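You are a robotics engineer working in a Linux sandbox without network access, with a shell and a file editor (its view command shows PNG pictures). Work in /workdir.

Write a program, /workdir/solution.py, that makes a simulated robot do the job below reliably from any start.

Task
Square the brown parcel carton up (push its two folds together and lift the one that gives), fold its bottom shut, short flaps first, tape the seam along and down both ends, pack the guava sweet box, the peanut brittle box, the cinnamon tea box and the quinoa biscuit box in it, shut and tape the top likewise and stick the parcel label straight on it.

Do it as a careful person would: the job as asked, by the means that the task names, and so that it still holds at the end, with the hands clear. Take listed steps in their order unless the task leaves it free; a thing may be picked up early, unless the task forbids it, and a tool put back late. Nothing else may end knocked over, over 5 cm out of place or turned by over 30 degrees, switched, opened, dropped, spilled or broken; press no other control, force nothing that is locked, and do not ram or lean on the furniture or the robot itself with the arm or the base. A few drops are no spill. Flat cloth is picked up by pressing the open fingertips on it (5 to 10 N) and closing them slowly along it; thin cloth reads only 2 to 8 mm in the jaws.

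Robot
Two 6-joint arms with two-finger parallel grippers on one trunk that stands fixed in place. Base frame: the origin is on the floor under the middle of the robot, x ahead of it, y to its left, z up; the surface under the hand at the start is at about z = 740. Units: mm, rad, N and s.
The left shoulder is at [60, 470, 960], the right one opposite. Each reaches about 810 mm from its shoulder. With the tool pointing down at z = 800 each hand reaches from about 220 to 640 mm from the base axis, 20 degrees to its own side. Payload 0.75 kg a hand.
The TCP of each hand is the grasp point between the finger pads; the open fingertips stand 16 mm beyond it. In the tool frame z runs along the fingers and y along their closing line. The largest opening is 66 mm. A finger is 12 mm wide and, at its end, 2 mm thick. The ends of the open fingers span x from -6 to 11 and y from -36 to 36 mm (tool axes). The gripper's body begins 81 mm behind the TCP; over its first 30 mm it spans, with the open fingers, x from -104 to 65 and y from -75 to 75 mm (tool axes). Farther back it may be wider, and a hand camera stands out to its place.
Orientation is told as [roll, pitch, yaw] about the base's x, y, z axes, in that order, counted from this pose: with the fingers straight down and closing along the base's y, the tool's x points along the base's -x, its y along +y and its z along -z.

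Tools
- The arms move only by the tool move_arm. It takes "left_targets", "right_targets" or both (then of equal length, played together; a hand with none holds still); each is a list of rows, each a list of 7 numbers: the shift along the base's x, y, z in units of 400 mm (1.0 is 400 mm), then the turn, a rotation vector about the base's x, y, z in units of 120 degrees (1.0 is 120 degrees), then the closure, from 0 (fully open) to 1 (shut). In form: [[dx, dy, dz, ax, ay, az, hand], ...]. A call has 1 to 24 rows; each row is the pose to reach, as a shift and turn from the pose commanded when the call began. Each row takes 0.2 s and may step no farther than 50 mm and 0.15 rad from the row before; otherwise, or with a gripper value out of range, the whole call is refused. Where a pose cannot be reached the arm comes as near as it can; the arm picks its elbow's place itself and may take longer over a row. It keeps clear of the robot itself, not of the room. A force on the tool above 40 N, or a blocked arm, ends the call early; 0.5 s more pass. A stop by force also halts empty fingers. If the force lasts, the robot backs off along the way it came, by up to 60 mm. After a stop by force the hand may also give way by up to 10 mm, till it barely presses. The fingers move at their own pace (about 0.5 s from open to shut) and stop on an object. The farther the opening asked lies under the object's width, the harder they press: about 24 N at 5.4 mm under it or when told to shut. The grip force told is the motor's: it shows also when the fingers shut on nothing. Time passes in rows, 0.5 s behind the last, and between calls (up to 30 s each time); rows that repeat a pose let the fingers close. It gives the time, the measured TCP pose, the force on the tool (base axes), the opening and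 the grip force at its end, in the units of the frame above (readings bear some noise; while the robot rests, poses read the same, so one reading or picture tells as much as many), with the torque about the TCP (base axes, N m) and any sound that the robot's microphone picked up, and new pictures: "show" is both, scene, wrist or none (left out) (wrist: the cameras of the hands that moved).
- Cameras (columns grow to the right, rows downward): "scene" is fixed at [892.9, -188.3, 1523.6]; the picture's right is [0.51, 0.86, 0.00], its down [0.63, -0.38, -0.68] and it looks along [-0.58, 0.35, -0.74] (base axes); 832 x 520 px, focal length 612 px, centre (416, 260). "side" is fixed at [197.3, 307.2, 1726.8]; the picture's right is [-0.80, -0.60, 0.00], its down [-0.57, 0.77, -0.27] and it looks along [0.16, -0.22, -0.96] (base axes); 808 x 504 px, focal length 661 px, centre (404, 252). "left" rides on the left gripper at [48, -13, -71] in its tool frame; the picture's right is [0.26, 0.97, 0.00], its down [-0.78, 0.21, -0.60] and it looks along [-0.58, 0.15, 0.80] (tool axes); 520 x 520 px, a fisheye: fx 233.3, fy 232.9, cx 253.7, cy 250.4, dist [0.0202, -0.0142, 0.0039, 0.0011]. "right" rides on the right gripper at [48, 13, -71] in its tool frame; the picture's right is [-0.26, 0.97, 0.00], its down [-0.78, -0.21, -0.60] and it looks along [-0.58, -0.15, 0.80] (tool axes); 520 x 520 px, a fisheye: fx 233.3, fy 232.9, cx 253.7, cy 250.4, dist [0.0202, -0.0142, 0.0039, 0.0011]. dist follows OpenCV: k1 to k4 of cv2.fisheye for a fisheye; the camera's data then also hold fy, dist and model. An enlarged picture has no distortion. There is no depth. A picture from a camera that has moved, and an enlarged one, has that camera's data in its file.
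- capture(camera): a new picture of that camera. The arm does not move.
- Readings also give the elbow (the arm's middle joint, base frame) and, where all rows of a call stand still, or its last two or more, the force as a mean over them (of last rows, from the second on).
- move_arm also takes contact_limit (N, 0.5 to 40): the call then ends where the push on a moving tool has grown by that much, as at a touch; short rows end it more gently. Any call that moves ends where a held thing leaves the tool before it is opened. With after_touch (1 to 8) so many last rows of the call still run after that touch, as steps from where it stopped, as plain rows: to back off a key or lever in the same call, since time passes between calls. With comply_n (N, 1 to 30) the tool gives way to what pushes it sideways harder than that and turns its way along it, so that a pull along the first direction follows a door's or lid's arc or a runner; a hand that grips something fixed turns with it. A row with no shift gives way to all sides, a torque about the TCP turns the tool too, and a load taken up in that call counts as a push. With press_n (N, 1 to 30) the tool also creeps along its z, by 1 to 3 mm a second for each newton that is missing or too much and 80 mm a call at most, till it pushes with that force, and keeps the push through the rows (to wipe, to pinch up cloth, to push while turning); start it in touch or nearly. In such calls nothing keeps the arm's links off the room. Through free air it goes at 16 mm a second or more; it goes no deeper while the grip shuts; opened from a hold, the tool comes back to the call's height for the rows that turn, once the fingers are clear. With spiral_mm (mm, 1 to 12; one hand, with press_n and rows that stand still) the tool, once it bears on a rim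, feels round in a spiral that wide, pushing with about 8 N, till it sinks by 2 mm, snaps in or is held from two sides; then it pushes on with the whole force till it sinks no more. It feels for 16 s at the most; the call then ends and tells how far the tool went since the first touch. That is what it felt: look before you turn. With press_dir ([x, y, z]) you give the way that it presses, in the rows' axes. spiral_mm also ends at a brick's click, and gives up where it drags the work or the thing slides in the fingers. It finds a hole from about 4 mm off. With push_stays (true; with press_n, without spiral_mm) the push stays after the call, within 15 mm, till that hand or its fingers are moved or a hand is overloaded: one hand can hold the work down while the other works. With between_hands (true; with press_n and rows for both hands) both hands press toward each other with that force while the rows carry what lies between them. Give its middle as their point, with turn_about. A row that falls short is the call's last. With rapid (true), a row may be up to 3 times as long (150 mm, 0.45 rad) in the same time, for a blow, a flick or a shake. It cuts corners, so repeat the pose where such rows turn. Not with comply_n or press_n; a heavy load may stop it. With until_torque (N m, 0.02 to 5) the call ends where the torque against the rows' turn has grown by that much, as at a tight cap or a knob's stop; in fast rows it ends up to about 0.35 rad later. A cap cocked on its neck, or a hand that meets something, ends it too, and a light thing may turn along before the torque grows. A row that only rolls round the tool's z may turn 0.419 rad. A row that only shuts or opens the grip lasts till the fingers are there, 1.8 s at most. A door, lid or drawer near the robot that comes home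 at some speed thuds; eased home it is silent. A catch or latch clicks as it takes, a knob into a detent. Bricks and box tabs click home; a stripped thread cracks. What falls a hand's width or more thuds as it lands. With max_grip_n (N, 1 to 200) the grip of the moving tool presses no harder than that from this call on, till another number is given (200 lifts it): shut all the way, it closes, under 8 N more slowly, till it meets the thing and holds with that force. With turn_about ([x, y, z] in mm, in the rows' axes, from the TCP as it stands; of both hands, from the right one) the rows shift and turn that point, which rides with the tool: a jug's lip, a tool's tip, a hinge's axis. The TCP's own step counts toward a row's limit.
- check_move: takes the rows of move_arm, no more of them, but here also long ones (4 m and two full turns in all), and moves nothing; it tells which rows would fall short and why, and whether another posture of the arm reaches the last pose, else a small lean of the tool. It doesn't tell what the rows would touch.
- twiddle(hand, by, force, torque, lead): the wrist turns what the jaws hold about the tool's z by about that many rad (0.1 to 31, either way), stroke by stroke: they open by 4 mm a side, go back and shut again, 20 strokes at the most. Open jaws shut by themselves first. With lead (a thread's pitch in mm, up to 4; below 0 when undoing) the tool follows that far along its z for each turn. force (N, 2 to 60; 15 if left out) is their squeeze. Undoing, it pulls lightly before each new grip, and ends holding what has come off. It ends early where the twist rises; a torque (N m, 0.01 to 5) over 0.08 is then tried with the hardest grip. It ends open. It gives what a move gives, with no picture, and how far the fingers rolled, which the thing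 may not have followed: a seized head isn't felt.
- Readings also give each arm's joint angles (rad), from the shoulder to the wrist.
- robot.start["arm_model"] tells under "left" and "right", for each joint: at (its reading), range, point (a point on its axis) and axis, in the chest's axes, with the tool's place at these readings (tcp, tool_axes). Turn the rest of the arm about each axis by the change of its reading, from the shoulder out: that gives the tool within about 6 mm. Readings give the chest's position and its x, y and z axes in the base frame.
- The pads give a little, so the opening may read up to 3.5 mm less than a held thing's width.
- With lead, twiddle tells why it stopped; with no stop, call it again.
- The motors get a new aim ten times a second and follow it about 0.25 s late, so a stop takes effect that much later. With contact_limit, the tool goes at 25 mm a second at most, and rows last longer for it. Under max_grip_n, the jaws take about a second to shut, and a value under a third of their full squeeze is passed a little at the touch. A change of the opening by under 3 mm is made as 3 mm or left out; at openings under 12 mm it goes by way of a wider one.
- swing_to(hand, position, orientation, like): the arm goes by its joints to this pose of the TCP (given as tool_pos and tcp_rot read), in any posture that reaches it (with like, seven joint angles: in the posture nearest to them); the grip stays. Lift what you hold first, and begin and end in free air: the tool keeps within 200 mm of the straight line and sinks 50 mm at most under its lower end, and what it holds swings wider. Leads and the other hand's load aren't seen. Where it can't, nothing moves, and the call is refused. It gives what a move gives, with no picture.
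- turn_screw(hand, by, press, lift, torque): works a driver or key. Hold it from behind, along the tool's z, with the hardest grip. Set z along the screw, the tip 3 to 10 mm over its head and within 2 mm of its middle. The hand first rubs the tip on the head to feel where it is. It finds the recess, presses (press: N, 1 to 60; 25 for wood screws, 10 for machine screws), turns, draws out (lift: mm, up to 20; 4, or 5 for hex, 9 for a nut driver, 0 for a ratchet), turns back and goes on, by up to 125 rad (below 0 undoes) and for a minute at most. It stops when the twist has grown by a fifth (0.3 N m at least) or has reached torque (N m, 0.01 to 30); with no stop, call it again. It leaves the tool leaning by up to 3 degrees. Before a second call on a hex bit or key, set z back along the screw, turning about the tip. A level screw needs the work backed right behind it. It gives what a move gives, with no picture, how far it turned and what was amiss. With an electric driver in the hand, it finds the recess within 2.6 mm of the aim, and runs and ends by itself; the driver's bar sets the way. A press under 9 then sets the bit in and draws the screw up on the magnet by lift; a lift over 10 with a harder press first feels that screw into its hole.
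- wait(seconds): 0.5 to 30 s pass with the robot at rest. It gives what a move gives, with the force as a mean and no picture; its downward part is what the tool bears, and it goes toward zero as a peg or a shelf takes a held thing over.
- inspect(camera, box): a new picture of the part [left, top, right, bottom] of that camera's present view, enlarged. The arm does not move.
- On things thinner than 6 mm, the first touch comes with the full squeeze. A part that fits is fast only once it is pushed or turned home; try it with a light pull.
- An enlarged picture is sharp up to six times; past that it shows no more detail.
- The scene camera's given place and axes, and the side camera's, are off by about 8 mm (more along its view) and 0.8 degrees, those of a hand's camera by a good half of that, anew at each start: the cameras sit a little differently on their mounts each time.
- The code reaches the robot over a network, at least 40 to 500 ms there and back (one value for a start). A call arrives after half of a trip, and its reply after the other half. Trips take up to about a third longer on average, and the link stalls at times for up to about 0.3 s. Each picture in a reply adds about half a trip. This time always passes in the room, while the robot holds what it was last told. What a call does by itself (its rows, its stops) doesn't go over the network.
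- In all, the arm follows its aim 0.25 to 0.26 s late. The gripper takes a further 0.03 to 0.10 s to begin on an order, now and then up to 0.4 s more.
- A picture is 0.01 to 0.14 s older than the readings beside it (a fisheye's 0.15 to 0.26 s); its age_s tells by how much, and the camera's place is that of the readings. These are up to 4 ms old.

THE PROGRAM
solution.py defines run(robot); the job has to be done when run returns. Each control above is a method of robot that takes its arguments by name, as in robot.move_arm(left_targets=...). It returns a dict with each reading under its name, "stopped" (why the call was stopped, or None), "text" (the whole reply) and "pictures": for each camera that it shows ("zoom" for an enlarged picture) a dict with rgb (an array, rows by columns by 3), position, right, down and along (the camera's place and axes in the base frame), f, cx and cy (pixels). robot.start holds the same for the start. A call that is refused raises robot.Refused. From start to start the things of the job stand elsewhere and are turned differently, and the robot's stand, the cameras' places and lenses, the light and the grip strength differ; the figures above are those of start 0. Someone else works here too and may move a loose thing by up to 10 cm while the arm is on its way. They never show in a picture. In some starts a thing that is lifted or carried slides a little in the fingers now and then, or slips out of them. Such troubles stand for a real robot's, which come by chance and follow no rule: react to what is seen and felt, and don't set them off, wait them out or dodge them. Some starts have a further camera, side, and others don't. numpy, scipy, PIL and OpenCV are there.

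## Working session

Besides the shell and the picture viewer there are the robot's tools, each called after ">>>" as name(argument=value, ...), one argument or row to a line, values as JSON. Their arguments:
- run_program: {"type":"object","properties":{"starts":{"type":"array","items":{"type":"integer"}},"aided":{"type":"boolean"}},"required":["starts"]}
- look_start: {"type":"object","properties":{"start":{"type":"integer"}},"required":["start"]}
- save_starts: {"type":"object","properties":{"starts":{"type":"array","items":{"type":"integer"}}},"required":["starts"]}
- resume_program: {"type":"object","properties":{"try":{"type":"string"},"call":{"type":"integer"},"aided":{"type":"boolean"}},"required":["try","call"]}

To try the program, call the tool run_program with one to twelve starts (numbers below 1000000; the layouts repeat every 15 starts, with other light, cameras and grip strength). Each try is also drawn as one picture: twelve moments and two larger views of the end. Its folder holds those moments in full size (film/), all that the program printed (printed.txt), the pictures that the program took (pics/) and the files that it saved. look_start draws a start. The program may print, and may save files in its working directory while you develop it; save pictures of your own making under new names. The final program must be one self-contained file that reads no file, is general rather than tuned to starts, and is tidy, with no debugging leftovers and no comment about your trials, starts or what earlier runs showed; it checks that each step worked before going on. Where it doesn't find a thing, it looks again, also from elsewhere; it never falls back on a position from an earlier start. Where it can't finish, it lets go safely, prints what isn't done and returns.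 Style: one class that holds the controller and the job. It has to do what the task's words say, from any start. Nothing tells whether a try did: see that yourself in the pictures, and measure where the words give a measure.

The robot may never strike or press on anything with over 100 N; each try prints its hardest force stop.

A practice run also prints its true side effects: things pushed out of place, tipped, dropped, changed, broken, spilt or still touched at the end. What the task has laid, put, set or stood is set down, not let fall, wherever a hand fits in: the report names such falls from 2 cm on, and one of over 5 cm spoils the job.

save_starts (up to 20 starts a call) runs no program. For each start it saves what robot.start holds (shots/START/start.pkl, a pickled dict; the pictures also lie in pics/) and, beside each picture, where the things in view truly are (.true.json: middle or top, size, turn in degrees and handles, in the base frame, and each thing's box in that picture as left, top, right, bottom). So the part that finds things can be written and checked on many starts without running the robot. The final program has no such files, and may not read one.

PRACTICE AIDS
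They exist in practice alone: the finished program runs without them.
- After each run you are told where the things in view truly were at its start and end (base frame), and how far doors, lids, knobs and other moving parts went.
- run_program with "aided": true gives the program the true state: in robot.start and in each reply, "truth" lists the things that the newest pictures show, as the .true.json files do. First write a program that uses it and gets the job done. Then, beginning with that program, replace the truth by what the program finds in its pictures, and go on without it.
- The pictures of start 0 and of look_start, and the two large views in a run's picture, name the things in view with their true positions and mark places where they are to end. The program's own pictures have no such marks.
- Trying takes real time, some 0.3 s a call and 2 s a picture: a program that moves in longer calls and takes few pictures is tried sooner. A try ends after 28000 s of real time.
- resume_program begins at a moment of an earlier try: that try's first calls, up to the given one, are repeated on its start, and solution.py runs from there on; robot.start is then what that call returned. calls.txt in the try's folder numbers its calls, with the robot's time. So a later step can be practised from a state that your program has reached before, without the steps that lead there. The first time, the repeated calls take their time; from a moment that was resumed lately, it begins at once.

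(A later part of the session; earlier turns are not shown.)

```bash
cd /workdir; cat src/30_carton.py
```

```text
    # ------------------------------------------------------------------ squaring and turning the carton

    def touch(self, point, R, push=None, grip=None, spot=TIP, place=None):
        """A waypoint that is told in the carton's frame, with heights from its rim."""
        place = self.places["carton"] if place is None else place
        M = turn(Z, place[2])
        return reaching(placed(place, point + self.rim * Z), M @ R, spot, grip=grip,
                        push=None if push is None else M @ push)

    def square(self):
        """Brings the flat carton to where both hands get at its folds, and opens it. Tells whether it is square."""
        angles = (*range(2, 30, 3), *range(32, 99, 6)) if self.squeezed else (2,)
        angle = angles[self.locate("carton", [tube_shape(a) for a in angles])]
        if angle > 78:
            return True
        place, shape = self.places["carton"], self.shapes["carton"]

        def room(hand, spot, beat=-3.0):
            gap, forms = 10 + 3 * side_of(hand), product((0, -30, 30), (90, -90))
            poses = [(angle, 0, gap, 55), (angle, 0, gap, -8 * (hand == "right")),
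                     *((more, 0) for more in (30, 55, 90, 140) if more > angle)]
            return self.roomiest(hand, lambda form: [self.at_fold(hand, form, spot, *pose) for pose in poses], forms,
                                 12.0, beat, skip=("carton", "table", *HANDS), grip=SHUT, fingers=True)

        def inboard(spot):
            """How far the folds stay from the table's edge, and the carton from the robot."""
            return min(spot[0] - 190 * abs(np.sin(np.radians(spot[2]))) - self.table_edge + 12, (spot[0] - 365) / 3)

        rooms, forms = zip(*(room(h, place) for h in HANDS))
        best = min(*rooms, inboard(place)) + 3, None
        if angle < 16 and best[0] < 10:
            spots = np.array(list(product(range(385, 461, 15), range(170, 320, 10), (-33, -25, -15, -5, 5, 15))), float)
            for spot in spots[np.argsort(np.linalg.norm((spots - place) * vec(1, 1, 4), axis=1))]:
                sweep = (place + (spot - place) * f for f in (0.5, 0.75, 1))
                score = min(12, inboard(spot), *(self.free_space("carton", there, shape) + 5 for there in sweep))
                for h in HANDS:
                    score = min(score, room(h, spot, best[0])[0]) if score > best[0] else score
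                best = max(best, (score, spot), key=first)
        if best[1] is not None:
            self.slide(best[1])
        elif None in forms:
            raise Trouble("the hands have no room at the carton's folds")
        else:
            self.push_folds(angle, forms)
        return False

    def slide(self, goal):
        """Slides the flat carton between two fingertips to a place, or part of the way if they have no room for more."""
        place = self.places["carton"]

        def path(hand, share, x, form):
            inward, steps = side_of(hand) * Y, []
            for f, gap, up, force in ((0, 10, 70, 0), (0, 9, 8, 0), (0, 7, 0, 0), (0, -3, 0, 0), (0, 0, 0, 6), (0.33, 0, 0, 6),
                                      (0.67, 0, 0, 6), (1, 0, 0, 6), (1, 0, 0, 0), (1, 8, 2, 0), (1, 10, 70, 0)):
                now = place + (goal - place) * f * share
                steps.append(self.touch(vec(x, 0, up + 4 + 1.5 * side_of(hand)) - (186 + gap) * inward,
                                        turn(Z, -now[2]) @ slanted(*form), force * inward, SHUT, place=now))
            return steps

        best = -3.0, None, None
        for share, x in product((1, 0.5), (-15, -55, -95)):
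            found = [self.roomiest(h, lambda form: path(h, share, x, form),
                                   product((28, 15, 42, 56), side_of(h) * vec(90, 60, 30, 0), (180, 135, 225, 90, 270, 0)),
                                   skip=("carton", *HANDS), grip=SHUT) for h in HANDS]
            room = min(map(first, found))
            if room > best[0]:
                best = room, share, [path(h, share, x, form) for h, (_, form) in zip(HANDS, found)]
            if room >= 8:
                break
        _, share, paths = best
        if paths is None:
            raise Trouble("the hands have no room to slide the carton")
        for h, steps in zip(HANDS, paths):
            self.travel(h, steps)
        self.confirm("carton", HANDS)
        self.move(*(steps[1] for steps in paths), pace=15)
        self.move(*(steps[2:-1] for steps in paths), pace=7)
        self.move(*(steps[-1] for steps in paths))
        self.note("carton", place + (goal - place) * share, self.shapes["carton"])

    def at_fold(self, hand, form, place, angle, force, gap=0.0, rise=0.0):
        """The waypoint at which a hand's fingertips press on its fold, with the walls at an angle (degrees).
        They meet it at the very crease, or the flat carton would lock; as it opens, it hangs from the right one.
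        Past the square the left fold is lifted. Form is the hand's skew and roll."""
        wall, skew = min(angle, 90), form[0] * np.interp(angle, (30, 80), (1, 0))
        c, s = np.cos(np.radians(wall)), np.sin(np.radians(wall))
        gap += abs(skew) / 20
        lift = np.interp(angle, (20, 45, 95, 120), (0, 6, 6, 1))
        left, right = vec(0, 112 + 75 * c + gap, 0.5), vec(0, -112 - 75 * c - gap + lift / 3, self.crease + 150 * s + lift)
        left = vec(0, -108, 4) + turn(X, angle - wall) @ (left - vec(0, -108, 4))
        way, shift = unit(right - left), vec(0, DRIFT * (c - 1), rise)
        if hand == "left":
            R = slanted(np.interp(angle, (40, 85), (32, 45)), skew - 90, -form[1])
            return self.touch(left + shift, R, force * (way if angle > 90 else -Y), SHUT, place=place)
        return self.touch(right + shift, slanted(28 + 0.42 * wall, skew + 90, form[1]), -force * way, SHUT, place=place)

    def push_folds(self, start, forms):
        """Pushes the two folds together, lifts the right one, and bends on so far that the walls spring back square."""
        place = self.places["carton"] - 6 * heading(self.places["carton"][2] + 90)

        def way(hand, *poses):
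            return [self.at_fold(hand, forms[hand == "right"], place, max(angle, start), *more) for angle, *more in poses]

        def both(*poses, **options):
            self.move(*(way(h, *poses) for h in HANDS), **options)

        def squeeze(*poses, **options):
            both(*poses, **options)
            apart = (self.lag("left") - self.lag("right")) @ unit(self.pose("left")[0] - self.pose("right")[0])
            if abs(apart - 1) > 12:
                self.crease += np.sign(apart)
                raise Trouble("the folds do not give" if apart > 0 else "a fold has slipped off the fingers")

        for h, gap in zip(HANDS, (13, 7)):
            self.travel(h, way(h, (2, 0, gap, 55), (2, 0), (30, 0), (55, 0), (90, 0), (140, 0)))
        self.confirm("carton", HANDS)
        self.squeezed = True
        if start == 2:
            self.feel_table("right", *way("right", (2, 0, 7, 20), (2, 0, 7, -8.3)))
        self.settle("right", *way("right", (2, 0, 0, 20), (2, 0)))
        self.move(way("left", (2, 0, 13, 8)), pace=15)
        self.move(way("left", (2, 0, 12), (2, 0, -3)), pace=3, dwell=2)
        if start < 30:
            squeeze((2, 4), (2, 8), dwell=4)
            squeeze((5, 8), (6, 12), (6, 14), (11, 14), pace=2, dwell=1)
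        squeeze((20, 12), (30, 9), (45, 7), pace=7, dwell=1)
        both((55, 7), (65, 6), (75, 6), (90, 5), pace=7, dwell=1)
        both((100, 6), (110, 6), pace=7, dwell=1)
        both((120, 6), (130, 6), (140, 6), pace=7, dwell=2)
        both((130, 5), (120, 4), (110, 3), (100, 3), (90, 2), pace=7, dwell=1)
        both((90, 0, 25), (90, 0, 35, 50), pace=10)
        self.note("carton", place - DRIFT * heading(place[2] + 90), tube_shape(84))

    def raising(self, place, rim, goal):
        """The waypoints with which the left hand stands the lying carton up."""
        pinch, middle = vec(-71.5, -6 * (rim == INVERTED), 155), placed(place, 79 * Z)

        def path(form):
            R = tool_axes(heading(form[0]), y=form[1] * Z)
            steps = [self.touch(pinch - back * R[:, 2] + up * Z, turn(heading(form[0] + 90), 9) @ R, grip=OPEN, place=place)
                     for back, up in ((66 / R[0, 2], 17), (25, 16), (0, 0))]
            level = self.touch(pinch, R, place=place)
            for f, up in ((0, 25), (0.2, 22), (0.4, 22), (0.6, 22), (0.8, 22), (1, 18), (1, -1)):
                now, tilt = place + (goal - place) * f, np.radians(90 * f)
                M = turn(Z, now[2]) @ turn(Y, 90 * f) @ turn(Z, -place[2])
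                centre = placed(now, (up + (rim - 50.5) * np.sin(tilt) + 79 * np.cos(tilt)) * Z)
                steps.append(Step(centre + M @ (level.p - middle), M @ level.R))
            return steps + [Step(steps[-1].p - 95 * steps[-1].R[:, 2], steps[-1].R)]

        return self.choose("left", path, product((25, 35, 15, 0, -15, 45), (1, -1)), skip=("carton", "right"))

    def stand_up(self, lying, rim, goal):
        """Takes the lying carton by its upper near flap and stands it on its far end. Tells whether it stands."""
        standing = standing_shape(rim, 0, 0, 0, 0)
        if self.locate("carton", [lying, standing]) == 1:
            self.rim = rim
            return True
        self.rim = 0.0
        steps = self.raising(self.places["carton"], rim, goal)
        self.make_way("right")
        self.travel("left", steps)
        self.confirm("carton", ["left"])
        self.move(steps[1:3], pace=15, dwell=2)
        self.grasp("left", "carton", 1.0, 9.0)
        self.move(steps[3], pace=6)
        self.move(steps[4:-2], pace=20, dwell=2)
        self.move(steps[-2], pace=5, dwell=2)
        self.release("left", 0.6)
        self.move(steps[-1])
        self.note("carton", goal, standing)
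        return False

    def tip_over(self):
        """Lays the inverted carton on its side, open end near, between both hands. Tells whether it lies."""
        lying = tube_shape(90, 179.0)
        if self.locate("carton", [standing_shape(INVERTED, 90, 90, 90, 90), lying]) == 1:
            return True

        def path(hand, form):
            inward, steps = side_of(hand) * Y, []
            for tilt, up, gap, force in ((0, 30, 30, 0), (0, 0, 8, 0), (0, 0, 0, 9), (0, 15, 0, 9), (15, 15, 0, 9),
                                         (30, 15, 0, 9), (45, 15, 0, 9), (60, 15, 0, 9), (75, 15, 0, 9), (90, 15, 0, 9),
                                         (90, -2, 0, 9), (90, 0, 3, 0), (90, 20, 30, 0)):
                height = up + 126.5 * np.cos(np.radians(tilt)) + 79 * np.sin(np.radians(tilt)) - INVERTED
                side = turn(Y, tilt + form[1]) @ -Z
                R = tool_axes(inward - side * np.tan(np.radians(form[0])), x=side)
                point = height * Z + turn(Y, tilt) @ vec(-44, 0, 15) - (114 + gap + form[0] / 10) * inward
                steps.append(self.touch(point, R, force * inward, 0.3, FINGERTIP * Z))
            return steps

        paths = []
        for h in HANDS:
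            forms = product((0, 12), range(-45, 315, 30))
            paths.append(self.choose(h, lambda form: path(h, form), forms, skip=("carton", *HANDS), grip=0.3))
            self.travel(h, paths[-1])
        for part, pace in ((slice(1, 2), 15), (slice(2, 3), 3), (slice(3, 4), 6), (slice(4, 10), 12), (slice(10, 11), 5),
                           (slice(11, 12), 3), (slice(12, 13), 15)):
            self.move(*(steps[part] for steps in paths), pace=pace, spin=0.08, dwell=1)
        self.note("carton", self.places["carton"], lying)
        return False

    def shift_carton(self, goal, flap):
        """Slides the standing carton to a place by a flap that stands up."""
        place, shape, out = self.places["carton"], self.shapes["carton"], vec(*FLAPS[flap], 0)
        pinch = out * vec(77, 112, 0) + 26 * Z
        way = turn(Z, -place[2]) @ vec(*(goal - place)[:2], 0)
        drag = (0.7 + 0.5 * len(self.packed)) * unit(way)

        def path(form):
            R, M = tool_axes(leaning(np.cross(Z, out), form[0]), y=form[1] * out), turn(Z, goal[2] - place[2])
            return [self.touch(pinch - 85 * R[:, 2], R, grip=0.4), self.touch(pinch, R),
                    self.touch(way + M @ pinch, M @ R, drag), self.touch(way + M @ (pinch - 85 * R[:, 2]), M @ R)]

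        steps = self.choose("left", path, product((0, -20, 20), (1, -1)), skip=("carton", "right"))
        self.travel("left", steps)
        self.move(steps[1], pace=12, dwell=1)
        self.grasp("left", "carton", 1.0, 6.0)
        self.move([Step(push=steps[2].push), steps[2], Step(push=0 * Z)], pace=8, spin=0.05, dwell=1)
        self.release("left", 0.4)
        self.move(steps[3])
        self.note("carton", goal, shape)

    # ------------------------------------------------------------------ flaps

    def on(self, flap, angle, radius, R, off=1.0, along=0.0, force=0.0, down=0.0, grip=SHUT):
        """The waypoint at which the fingertips push on a flap."""
        point, normal = on_flap(flap, angle, radius, along)
        return self.touch(point + off * normal, R, -force * normal - down * Z, grip)

    def centred(self, goal, flap):
        """Tells whether the standing carton is at a place; slides it there if not."""
        off = self.places["carton"] - goal
        if np.linalg.norm(off[:2]) < 12 and abs(off[2]) < 5:
            return True
        self.shift_carton(goal, flap)
        return False

    def fold_short(self):
        """Folds both short flaps in, each against the other's push; spread fingertips keep the carton from skewing.
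        Tells whether they are folded."""
        states = ((0, 0), (45, 45), (45, 0), (0, 45))
        state = states[self.locate("carton", [standing_shape(self.rim, *angles, 0, 0) for angles in states])]
        if all(state):
            return True
        if not self.centred(STATION, "near" if state[0] else "left"):
            return False
        arc = [(angle, radius - angle / 30, 1, 2 + angle / 45) for angle, radius, _ in FLAP_ARC]
        arc = [(0, 62, 25, 0), (0, 62, 5, 0), *arc, (50, 50, 2, 0), (30, 80, 30, 0), (0, 110, 25, 0)]
        paths = [[self.on(h, angle, radius, slanted(max(80 - angle, 60), 90 * side_of(h), 0), off, force=force, grip=0.15)
                  for angle, radius, off, force in arc] for h in HANDS]
        for h, steps in zip(HANDS, paths):
            self.travel(h, steps)
        self.move(*(steps[1:3] for steps in paths), pace=5, dwell=1)
        self.move(*(steps[3:-3] for steps in paths), pace=5, spin=0.06, dwell=2)
        self.move(*(steps[-3:] for steps in paths), pace=15)
        self.note("carton", self.places["carton"], standing_shape(self.rim, 45, 45, 0, 0))
        return False

    def crease_short(self, flap):
        """Bends a short flap on into the carton, so that it stays low: one finger pushes it, the other backs the wall."""
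        self.locate("carton")
        self.make_way("right")
        steps = [self.touch(vec(35, (width / 2 - outer) * side_of(flap), up), slanted(18, 0, 180), -force * Z, 1 - width / 66)
                 for outer, width, up, force in ((125, 55, 105, 0), (125, 55, 52, 0), (123, 55, -11, 3), (118, 55, -18, 4),
                                                 (116, 47, -25, 5), (115, 39, -30, 5), (114, 31, -34, 5))]
        self.travel("left", steps)
        self.move(steps[1], pace=20)
        self.move(steps[2], pace=7, dwell=1)
        if self.lag("left")[2] > 6:
            raise Trouble("a finger has come down on the rim")
        self.move(steps[3:], pace=6, dwell=3)
        bent = self.lag("left")[2] < 10 and self.width("left") < 38
        self.move([steps[3], steps[2], steps[0]], pace=12)
        angles = (SHORT_REST, 45 if flap == "left" else SHORT_REST)
        self.note("carton", self.places["carton"], standing_shape(self.rim, *angles, 0, 0))
        return bent

    def push_flap(self, hand, arc, share, down):
        """One hand follows a flap's arc, while the other presses down and bears a share of the push."""
        for step in arc:
            self.move(**{hand: step, HANDS[hand == "left"]: Step(push=-share * step.push * vec(1, 1, 0) - down * Z)}, pace=6)
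            if np.linalg.norm(self.lag(hand)) > 22:
                raise Trouble("a long flap is jammed")

    def bending(self, angle, force=0.0, down=0.0, back=0.0, grip=None):
        """The waypoint at which the right hand has the near flap by its corner."""
        (point, normal), R = on_flap("near", angle, 56, -80), turn(Y, angle) @ slanted(78, 90, 0)
        return self.touch(point - 2 * normal - back * R[:, 2], R, force * X - down * Z, grip)

    def fold_long(self):
        """Folds the long flaps over the short ones, which the open left fingers hold down at first.
        The near one is led by its corner and pressed toward the table meanwhile, or the carton would tip."""
        states = ((0, 0), (0, 36), (LONG_REST, 36), (LONG_REST, LONG_REST))
        shapes = [standing_shape(self.rim, SHORT_REST, SHORT_REST, *angles) for angles in states]
        far_angle, near_angle = states[self.locate("carton", shapes)]
        if near_angle == LONG_REST:
            return True
        if not far_angle and not self.centred(STATION, "far" if near_angle else "near"):
            return False
        upright, near, far = slanted(4, 0, 180), slanted(63, 60, 0), slanted(38, -114, 225)
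        wedge = [self.touch(vec(47, 0, -16) - back * upright[:, 2], upright, -force * Z, grip)
                 for back, force, grip in ((125, 0, OPEN), (40, 0, OPEN), (0, 4, OPEN), (0, 0, 0.3), (125, 0, 0.3))]
        bend = [self.bending(*how) for how in BEND_ARC if how[0] >= near_angle]
        near_arc = [self.on("near", angle, radius, near, 3, -62, force) for angle, radius, force in FLAP_ARC[4:]]
        far_arc = [self.on("far", angle, radius, far, 1, -35, force, 1) for angle, radius, force in FLAP_ARC if angle >= far_angle]
        if not near_angle:
            self.travel("left", wedge)
        self.travel("right", [self.bending(near_angle, back=70, grip=0.45), *bend])
        if not near_angle:
            self.move(wedge[1])
            self.move(wedge[2], pace=5, dwell=2)
        self.move(right=self.bending(near_angle), pace=12, dwell=1)
        self.grasp("right", "flap", 1.0, 9.0)
        self.push_flap("right", bend, 0.0, 4 * (not near_angle))
        self.note("carton", self.places["carton"], shapes[1 + bool(far_angle)])
        if not near_angle:
            self.move(wedge[3], dwell=2)
            self.move(wedge[4], pace=15)
        self.travel("left", [self.on("far", far_angle, 104, far, 14, -35), *far_arc])
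        self.move([self.on("far", far_angle, radius, far, off, -35) for radius, off in ((70, 18), (62, 7))], pace=12)
        self.push_flap("left", far_arc, 1.0, 8)
        self.move(Step(push=-10 * Z), self.bending(38), pace=6, dwell=1)
        self.release("right", 0.6)
        self.move(right=self.bending(38, back=70), pace=15)
        self.travel("right", [self.on("near", 36, 58, near, 48, -62), *near_arc])
        self.move(right=self.on("near", 36, 58, near, 12, -62), pace=12)
        self.push_flap("right", near_arc, 0.5, 10)
        self.move(Step(push=-6 * Z), Step(push=-6 * Z), dwell=2)
        self.move(*([self.on(flap, 50, 52, R, 2, along), self.on(flap, 45, 70, R, 45, along)]
                    for flap, R, along in (("far", far, -35), ("near", near, -62))), pace=10)
        self.note("carton", self.places["carton"], shapes[-1])
        return False
```

```bash
cd /workdir; cat src/40_tape.py src/50_pack.py
```

```text
    # ------------------------------------------------------------------ tape

    def taped(self):
        """Looks at the seam from both ends and tells whether tape covers it and runs down both."""
        shapes = [standing_shape(self.rim, 90, 90, angle, angle) for angle in (90, LONG_REST)]
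        if self.locate("carton", shapes) == 1:
            return False
        place, top, ends = self.places["carton"], [], []
        for h in HANDS:
            end = -side_of(h)
            self.watch(h, placed(place, vec(0, 70 * end, self.rim)), 270, place[2] - 90 * end, (45, 58))
            view = self.look(h)
            top.append(self.tape_shows(view, [(y, 2) for y in range(-100, 101, 10)]))
            ends.append(self.tape_shows(view, [(114 * end, -z) for z in (10, 18, 26, 34)]))
        return bool(np.any(top, axis=0).all() and np.all(ends))

    def tape_shows(self, view, spots):
        """For some spots of the seam, whether a band there is deeper in colour than the card, or glares."""
        points = np.array([[[x, y, self.rim + z] for x in range(-60, 61, 6)] for y, z in spots], float)
        pixels = project(view, placed(self.places["carton"], points)).astype(np.float32)
        red, _, blue = cv2.remap(view["rgb"], pixels, None, cv2.INTER_LINEAR).astype(float).transpose(2, 0, 1)
        depth = np.log((red + 8) / (blue + 8))
        depth -= np.median(np.c_[depth[:, :4], depth[:, -4:]], axis=1)[:, None]
        self.bands = np.minimum(np.abs(depth[:, 8:10].mean(1)), np.abs(depth[:, 11:13].mean(1)))
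        return self.bands > 0.1

    def gun_is_over(self):
        """Finds the gun and the way that it points, and tells whether it lies upside down."""
        self.locate("gun", hands=["left"])
        self.watch("left", self.things["gun"][0].centre, 400)
        view, shapes = self.look("left"), [red * vec(end, end, 1) for red in (GUN_RED, GUN_RED_OVER) for end in (1, -1)]
        place, lie = self.fit([view], [self.evidence(view, COLOURS["gun"])], shapes, self.places["gun"])
        over, reversed_ = divmod(lie, 2)
        place = place if over else self.places["gun"]
        self.note("gun", (*place[:2], wrap(place[2] + 180 * reversed_)), GUN_HANDLE - 8 * over * Z)
        return over

    def turn_gun_over(self):
        """Lifts the gun by its handle's end till it hangs, and lays it down at its own place on its other side."""
        place, home = self.places["gun"], self.gun_home[0]

        def lifting(form):
            lean, roll, back = form
            pinch, R = placed(place, vec(-38, 0, 24)), slanted(lean, place[2], roll)
            top = pinch + 320 * Z + back * unit((self.shoulder("left") - pinch) * vec(1, 1, 0))
            return [Step(pinch + 70 * Z, R, 0.2), Step(pinch, R), Step(top, R), Step(top, slanted(0, place[2], roll))]

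        def laying(roll):
            return [Step(placed(home, vec(x, 0, z)), slanted(lean, home[2], roll))
                    for x, z, lean in ((20, 340, 0), (40, 330, 42), (40, 270, 42), (-10, 200, 42), (-38, 90, 42), (-38, 29, 42))]

        form = self.roomiest("left", lifting, product((35, 20, 0, -15), (180, 0), (0, 80)), 10.0, skip=("gun",))[1]
        if form is None:
            raise Trouble("the left hand has no room at the fallen gun")
        steps = lifting(form)
        self.travel("left", steps)
        self.confirm("gun", ["left"])
        self.move(steps[1], pace=12, dwell=2, contact_limit=20)
        self.grasp("left", "gun", 16, 27, laying(180 - form[1]))
        self.places["gun"], self.load["left"] = home, np.array([[0, 0, z, 75] for z in (130, 220)])
        self.holding["left"] = self.holding["left"]._replace(down=Z)
        del self.things["gun"]
        self.move(steps[2:], pace=15, spin=0.08)
        self.put_back("left")

    def take_gun(self):
        """Takes the gun by its handle; it droops till the handle's end rests on the gripper."""
        def path(form):
            place = self.places["gun"]
            lift = 50 + 194 * np.sin(np.radians(GUN_HOLD[2] - min(form[1], 42)))
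            return [Step(placed(place, GUN_GRASP + up * Z), slanted(form[1], place[2] + form[0], 0)) for up in (lift, 0)]

        if self.gun_is_over():
            self.turn_gun_over()
            if self.gun_is_over():
                raise Trouble("the tape gun lies upside down")
        forms = [*product((0, 4, -4, 8, -8), (42, 34, 50, 26)), *product((0, 8, -8), (14, 0, -14))]
        above, grasp = self.choose("left", path, forms, 10.0, skip=("gun",))
        self.travel("left", [above._replace(grip=0.2), grasp])
        self.confirm("gun", ["left"])
        self.move(grasp, pace=12, dwell=2, contact_limit=20)
        self.gun_home = self.gun_home or (self.places["gun"], (above, grasp))
        self.grasp("left", "gun", 16, 27, self.gun_home[1])
        self.places["gun"] = self.gun_home[0]
        self.hold, self.holding["left"] = GUN_HOLD, self.holding["left"]._replace(down=unit((-0.15, 0, 1)))
        origin, axes = gun_in_hand(self.hold)
        self.load["left"] = np.c_[origin + GUN_BALLS[:, :3] @ axes.T, GUN_BALLS[:, 3]]
        del self.things["gun"]
        self.move(above._replace(push=GUN_WEIGHT * Z), pace=12)

    def gun_back(self):
        """Tells whether the gun lies where it was first taken from; brings it there if not."""
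        if not self.gun_is_over() and np.linalg.norm(wrap(self.places["gun"] - self.gun_home[0], vec(9e3, 9e3, 360)) * vec(1, 1, 2)) < 35:
            return True
        self.take_gun()
        self.put_back("left")
        return False

    def see_gun(self):
        """Sees by its red hub and handle how the gun sits in the hand."""
        view = {**self.look("left"), "arms": []}
        red, (p, R) = self.evidence(view, COLOURS["gun"]), view["tool"]

        def merit(hold):
            origin, axes = gun_in_hand(hold)
            return (self.agreement([view], [red], p + (origin + GUN_RED @ axes.T) @ R.T)
                    - 40 * np.sum(((hold - GUN_HOLD) / vec(12, 3, 4, 5)) ** 2))

        self.quality, self.hold = self.climb(merit, self.hold, vec(4, 2, 2, 2), 0.25)
        if self.quality < 6000:
            raise Trouble("the tape gun has shifted in the hand")

    def roll(self, y, z, slant, force=0.0, normal=Z):
        """The waypoint that has the gun's roller over the seam, its handle slanted to the left by some degrees."""
        origin, axes = gun_in_hand(self.hold)
        gun = turn(Y, np.interp(slant, (-24, -12), (-4, 0))) @ turn(X, -slant) @ np.stack([-Z, -Y, -X], 1)
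        return self.touch(vec(0, y, z), gun @ axes.T, GUN_WEIGHT * Z - force * normal, spot=origin + axes @ GUN_ROLLER)

    def tape(self):
        """Runs one strip from the left end over the seam to the right end. Tells whether the tape is on."""
        if self.taped():
            return True
        self.take_gun()
        self.travel("left", [self.roll(200, 70, 30), self.roll(124, -48, 85), self.roll(0, 14, 10), self.roll(-134, -46, -24)])
        self.see_gun()
        self.tape_right(self.tape_left())
        self.put_back("left")
        return False

    def lift_off(self):
        """The right hand, which has held the top down, lets go."""
        p = self.aimed("right")[0]
        self.move(right=[Step(p + 15 * Z, push=0 * Z), Step(p + vec(-15, -35, 55))], pace=12)
        self.forget("right")

    def tape_left(self):
        """The right hand holds both flaps down; the roller runs up the left end and on to the middle.
        Tells the height at which it runs."""
        def path(way):
            return [self.touch(vec(0, y, z), slanted(lean, way, 0), -force * Z, grip)
                    for y, z, lean, force, grip in ((-103, 97, 58, 0, 0.05), (-76, 56, 60, 0, 0.05), (-66, 37, 62, 2, 0.05),
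                                                    (-62, 20, 64, 4, 0.2), (-58, 2, 66, 18, 0.3))]

        down = self.choose("right", path, (90, 82, 74, 65), 4.0, skip=("carton", "left"))
        self.travel("right", down)
        self.move(right=down[1], pace=15)
        self.move(right=down[2:], pace=6, dwell=2)
        if self.lag("right")[2] > 12:
            raise Trouble("the flaps do not go down")
        self.move([self.roll(175, 0, 60), self.roll(145, -46, 85)], pace=20, dwell=1)
        self.see_gun()
        backing = 4 * heading(self.places["carton"][2] + 90) - 18 * Z
        self.move([self.roll(128, -46, 85), self.roll(123, -46, 85, 7, Y)], [Step(), Step(push=backing)], pace=4, dwell=2)
        self.move(self.roll(123, 7, 85, 7, Y), pace=4, dwell=1)
        self.move([self.roll(134, 10, 85), self.roll(128, 24, 60), self.roll(102, 24, 30)], Step(push=-12 * Z), pace=12, dwell=1)
        self.see_gun()
        self.move(self.roll(100, 14, 30, 7), pace=4, dwell=2)
        height = 13 + np.clip(self.lag("left")[2], -6, 6)
        self.move([self.roll(y, height, slant, 8) for y, slant in ((100, 30), (70, 18), (18, 18))], pace=8, spin=0.06, dwell=1)
        self.note("carton", self.places["carton"], standing_shape(self.rim, 90, 90, 90, 90))
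        self.lift_off()
        return height

    def tape_right(self, height):
        """The right hand holds the near flap; the roller runs on along the seam, then up the right end."""
        def twist():
            return vec(*self.reading["left_wrist_torque"]) @ self.pose("left")[1][:, 2]

        def path(way):
            return [self.touch(vec(back - 58, back - 75, up), slanted(58, way, 35), -force * Z, 0.7)
                    for back, up, force in ((-15, 52, 0), (0, 16, 0), (0, 4, 12))]

        down = self.choose("right", path, (48, 52, 56), 4.0, skip=("carton", "left"))
        self.travel("right", down)
        self.move(right=down[1:], pace=7, dwell=2)
        self.move([self.roll(-90, height, 18, 8), self.roll(-120, height, 18, 8)], pace=6, dwell=2)
        self.move([self.roll(-124, 26, 10), self.roll(-135, 22, -12)], pace=8, dwell=1)
        self.see_gun()
        self.move([self.roll(-140, -13, -24), self.roll(-134, -46, -24)], pace=12, dwell=1)
        free, y = twist(), -110.0
        self.move(self.roll(y, -46, -24, 8, -Y), pace=3, dwell=1)
        for z in (-46, -46, -34, -22, -10, 0, 7):
            y += np.clip(3.5 * (5 - (free - twist()) / 0.1), -4, 6)
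            self.move(self.roll(y, z, -24, 8, -Y), pace=3, dwell=1)
        self.move([self.roll(-132, 9, -24), self.roll(-122, 32, -10)], pace=6)
        self.move([self.roll(-40, 50, 5), self.roll(120, 70, 20), self.roll(220, 70, 25)], pace=20)
        self.lift_off()

    # ------------------------------------------------------------------ packing

    @staticmethod
    def by_box(box, form, up=0.0, aside=0 * Z, grip=None):
        """The waypoint at which a hand holds a box: form is its lean, the end it faces and its shift from the middle."""
        lean, end, shift = form
        along, top = end * box.axes[:, 0], box.axes[:, 2]
        R = tool_axes(along * np.tan(np.radians(lean)) - top, x=along)
        return reaching(box.centre - shift * along + (box.half[2] - 20) * top + up * Z + aside, R, FINGERTIP * Z, grip=grip)

    def box_at(self, name, place):
        foot = BOARD * (distance_to(self.things["board"], placed(place, Z)) < 0)
        return level_box(placed(place, (foot + GOODS[name][2] / 2) * Z), place[2], GOODS[name])

    def taking(self, name, form, place=None):
        """The waypoints that come down on a box at its place."""
        box = self.box_at(name, self.places[name] if place is None else place)
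        return [self.by_box(box, form, 60, grip=OPEN), self.by_box(box, form)]

    def box_room(self, hand, name, form, place=None):
        return self.room(hand, self.taking(name, form, place), (name, *HANDS), OPEN, True, -4)

    def slot(self, name, form):
        """A box's place in its quarter of the carton, and the waypoints that lower it there, tilted clear of the flaps."""
        far, left = list(product((1, -1), (1, -1)))[list(GOODS).index(name)]
        place, half = self.places["carton"], vec(*GOODS[name]) / 2
        M = turn(Z, place[2]) @ turn(Y, -24 * far)
        foot = placed(place, vec(22 * far, 60 * left, CARTON_FLOOR))
        box = Box(foot + M @ vec(far * half[1], 0, half[2]), M @ turn(Z, 90 * left), half)
        return vec(*(foot + far * half[1] * heading(place[2]))[:2], place[2] + 90), [
            self.by_box(box, (form[0], 1, form[2]), up, turn(Z, place[2]) @ vec(x * far, y * left, 0))
            for up, x, y in ((205, -13, -12), (140, -13, -12), (110, 3, -12), (75, 3, -12), (45, 0, 0), (10, 0, 0), (-1, 0, 0))]

    def carry(self, hand, name, form, goal, steps):
        """Takes a box and sets it down at a place, along some waypoints."""
        width = GOODS[name][1]
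        self.travel(hand, self.taking(name, form))
        self.note(name, self.confirm(name, [hand]), self.shapes[name])
        box, grasp = self.box_at(name, self.places[name]), self.taking(name, form)
        self.move(**{hand: grasp}, pace=12, dwell=2, contact_limit=20)
        self.grasp(hand, name, width - 7, width + 5, grasp, max_grip_n=8)
        del self.things[name]
        ends = [box.centre + end * (box.half[0] - 20) * box.axes[:, 0] for end in (1, -1)]
        self.load[hand] = np.c_[(ends - grasp[1].p) @ grasp[1].R, (32, 32)]
        self.move(**{hand: self.by_box(box, form, 60)}, pace=15)
        self.travel(hand, steps)
        self.move(**{hand: steps[1:-1]}, pace=12, dwell=1)
        if self.lag(hand)[2] > 9:
            raise Trouble(f"the {name} has come down on something")
        self.move(**{hand: steps[-1]}, pace=4, dwell=2)
        self.release(hand, 1 - (width + 7) / 66)
        self.note(name, goal, goods_shape(name, CARTON_FLOOR * (hand == "left")))
        self.move(**{hand: [Step(steps[-1].p + 30 * Z), Step(grip=max(OPEN, 1 - (width + 16) / 66)), steps[0]]}, pace=15)

    def over_carton(self, name):
        return distance_to(self.things["carton"], placed(self.places[name], 50 * Z)) < 20

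    def shows_inside(self, name):
        """Tells whether a box lies in the carton. If its colour doesn't show at its place there, it is looked for."""
        view = self.look("left")

        def tone(faces):
            rgb = view["rgb"][(self.silhouette(view, faces) > 0) & self.unhidden(view)[1]] + 5.0
            return np.median(rgb / rgb.sum(1, keepdims=True), 0) if len(rgb) else np.full(3, np.nan)

        top, card = placed(self.places[name], self.shapes[name][-1:]), placed(self.places["carton"], self.shapes["carton"][:6])
        self.contrast = np.linalg.norm(tone(top) - tone(card))
        if not self.contrast > 0.04:
            with suppress(Trouble):
                self.locate(name, hands=["left"])
        return self.over_carton(name)

    def pack(self, name):
        """Brings a box a step nearer to its place in the carton. Tells whether it is there."""
        if self.over_carton(name) and self.shows_inside(name):
            self.packed.append(self.things.pop(name))
            return True
        self.locate("carton")
        if not self.centred(PACKING, "left"):
            return False
        finder = "left" if self.places[name][1] > 20 else "right"
        self.make_way(HANDS[finder == "left"])
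        self.locate(name, hands=[finder])
        box = self.box_at(name, self.places[name])
        self.note(name, self.places[name], goods_shape(name, box.centre[2] - box.half[2] - TABLE))
        room, form = max((self.box_room("left", name, form), form) for form in PACKING_FORMS)
        if room < 5:
            self.hand_over(name)
            return False
        self.make_way("right")
        self.carry("left", name, form, *self.slot(name, form))
        return False

    def hand_over(self, name):
        """The right hand sets a box down where the left one can take it."""
        spots = [vec(*spot) for spot in product((385, 410), (90, 70, 110, 50), (100, 70, 130))]
        spots = [(max(self.box_room("left", name, form, spot) for form in PACKING_FORMS), spot)
                 for spot in spots if self.free_space(name, spot, goods_shape(name, 0.0)) > 8]
        best = -np.inf, None
        for shift, lean, end in product((0, 16, -16, 22, -22), (0, 15, -15, 28, -28), (1, -1)):
            here = self.box_room("right", name, (lean, end, shift))
            for (fits, spot), other in product(spots, (1, -1)):
                if min(here, fits, 8) > best[0]:
                    score = min(here, fits, 8, self.box_room("right", name, (lean, other, shift), spot))
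                    best = max(best, (score, ((lean, end, shift), spot, (lean, other, shift))), key=first)
        if best[0] < -4:
            raise Trouble(f"neither hand can take the {name}")
        form, spot, last = best[1]
        self.make_way("left")
        self.carry("right", name, form, spot, [self.by_box(self.box_at(name, spot), last, up) for up in (60, 12, -1)])

    # ------------------------------------------------------------------ label

    @staticmethod
    def label_pinch(form, pitch):
        """The tool's orientation in the label's frame: form is the hand, its skew (degrees) and its upper finger."""
        return turn(Y, pitch) @ tool_axes(heading(form[1]), y=form[2] * Z)

    def label_taking(self, form):
        place = self.places["label"]
        R, spot = turn(Z, place[2]) @ self.label_pinch(form, 15), placed(place, vec(-43, 0, LABEL_HEIGHT))
        return ([reaching(spot - back * R[:, 2] + up * Z, R, grip=0.55) for back, up in ((50, 10), (25, 0), (0, 0))]
                + [reaching(spot - back * heading(place[2]) + up * Z, R) for back, up in ((10, 3), (40, 15), (45, 110))])

    def label_laying(self, form):
        way = side_of(form[0])
        return [self.touch(vec(LABEL_SPOT, way * y, z), turn(Z, 90 * way) @ self.label_pinch(form, pitch))
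                for y, z, pitch in ((-27, 90, 15), (-27, 50, 15), (-35, 32, 20), (-40, 17, 26), (-43, 11, 28),
                                    (-85, 10, 28), (-130, 60, 28))]

    def take_label(self):
        """The hand that has more room for it draws the label off its feeder."""
        def room(form):
            return min(20, self.ease(form[0], self.label_taking(form) + self.label_laying(form))[0],
                       self.room(form[0], self.label_taking(form), ("label", *HANDS), 0.55)) - 0.3 * abs(form[1])

        if self.holding:
            return True
        self.locate("carton")
        self.make_way("left")
        self.locate("label", hands=["right"])
        self.label_form = form = max(product(HANDS, range(-30, 31, 5), (1, -1)), key=room)
        hand, steps = form[0], self.label_taking(form)
        self.make_way(HANDS[hand == "left"])
        self.travel(hand, steps + self.label_laying(form))
        self.confirm("label", [hand])
        self.move(**{hand: steps[1:3]}, pace=8, dwell=2)
        self.grasp(hand, "label", -1.0, 4.0)
        self.load[hand] = np.array([[*(self.label_pinch(form, 15).T @ vec(x, y, -0.5 * x)), 25]
                                    for x, y in product((35, 80), (-20, 20))])
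        for step, pace in zip(steps[3:], (2, 5, 15)):
            self.move(**{hand: step}, pace=pace)
        self.forget(hand)
        view, edges = self.look(hand), np.array([sheet(vec(-50, y, LABEL_HEIGHT), 50 * X, 8 * Y) for y in (-35, 27)])
        white = self.evidence(view, COLOURS["label"])[self.silhouette(view, placed(self.places["label"], edges)) > 0]
        self.contrast = np.sum(white > 0) / (len(white) + 1)
        if self.contrast > 0.7:
            self.release(hand, 0.55)
        return bool(self.holding)

    def lay_label(self):
        """One hand lays the label on the top, and lets go while the other pins it there."""
        hand, steps = self.label_form[0], self.label_laying(self.label_form)
        other = HANDS[hand == "left"]
        self.travel(hand, steps)
        self.move(**{hand: steps[1]}, pace=12)
        self.holding.pop(hand, None)
        self.move(**{hand: steps[2:5]}, pace=3, dwell=2)
        self.load[hand] = np.zeros((0, 4))
        pin = self.pressing(other, vec(LABEL_SPOT, 35 * side_of(hand), 0))
        self.travel(other, pin)
        self.move(**{other: pin[1:]}, pace=6, dwell=2)
        self.release(hand, 0.8)
        self.move(**{hand: steps[5]}, pace=3)
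        self.move(**{hand: steps[6]}, pace=15)
        self.move(**{other: [pin[1], pin[0]]}, pace=15)
        return True

    def press_label(self):
        """Presses the label down all over. Tells whether it lies straight on the top."""
        self.locate("carton")
        self.make_way("right")
        for x, y in product((23, -23), (45, 0, -45)):
            press = self.pressing("left", vec(LABEL_SPOT + x, y * np.sign(x), 0), 30)
            self.travel("left", press)
            self.move(press[1:], pace=6, dwell=2)
            self.move([press[1], press[0]], pace=15)
        self.locate("carton")
        spot = vec(*placed(self.places["carton"], LABEL_SPOT * X)[:2], self.places["carton"][2] + 90)
        self.watch("left", placed(spot, self.rim * Z), 230, leans=(10, 25))
        view = self.look("left")
        place, _, sharpness = self.refine([view], [self.evidence(view, COLOURS["label"])], [label_shape(self.rim + 1)], spot)
        self.contrast = sharpness, place - spot
        return sharpness > 0.45 and abs(place[2] - spot[2]) < 10

    def pressing(self, hand, spot, above=50.0):
        """The waypoints with which the shut fingertips press on a spot of the top."""
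        def path(form):
            return [self.touch(spot + up * Z, slanted(*form), -force * Z, SHUT) for up, force in ((above, 0), (12, 0), (2, 7))]

        forms = product((15, 35, 55, 62, 68), [side_of(hand) * way for way in (90, 75, 60)], (180, 0, 90, 270))
        return self.choose(hand, path, forms, skip=("carton",), grip=SHUT)
```

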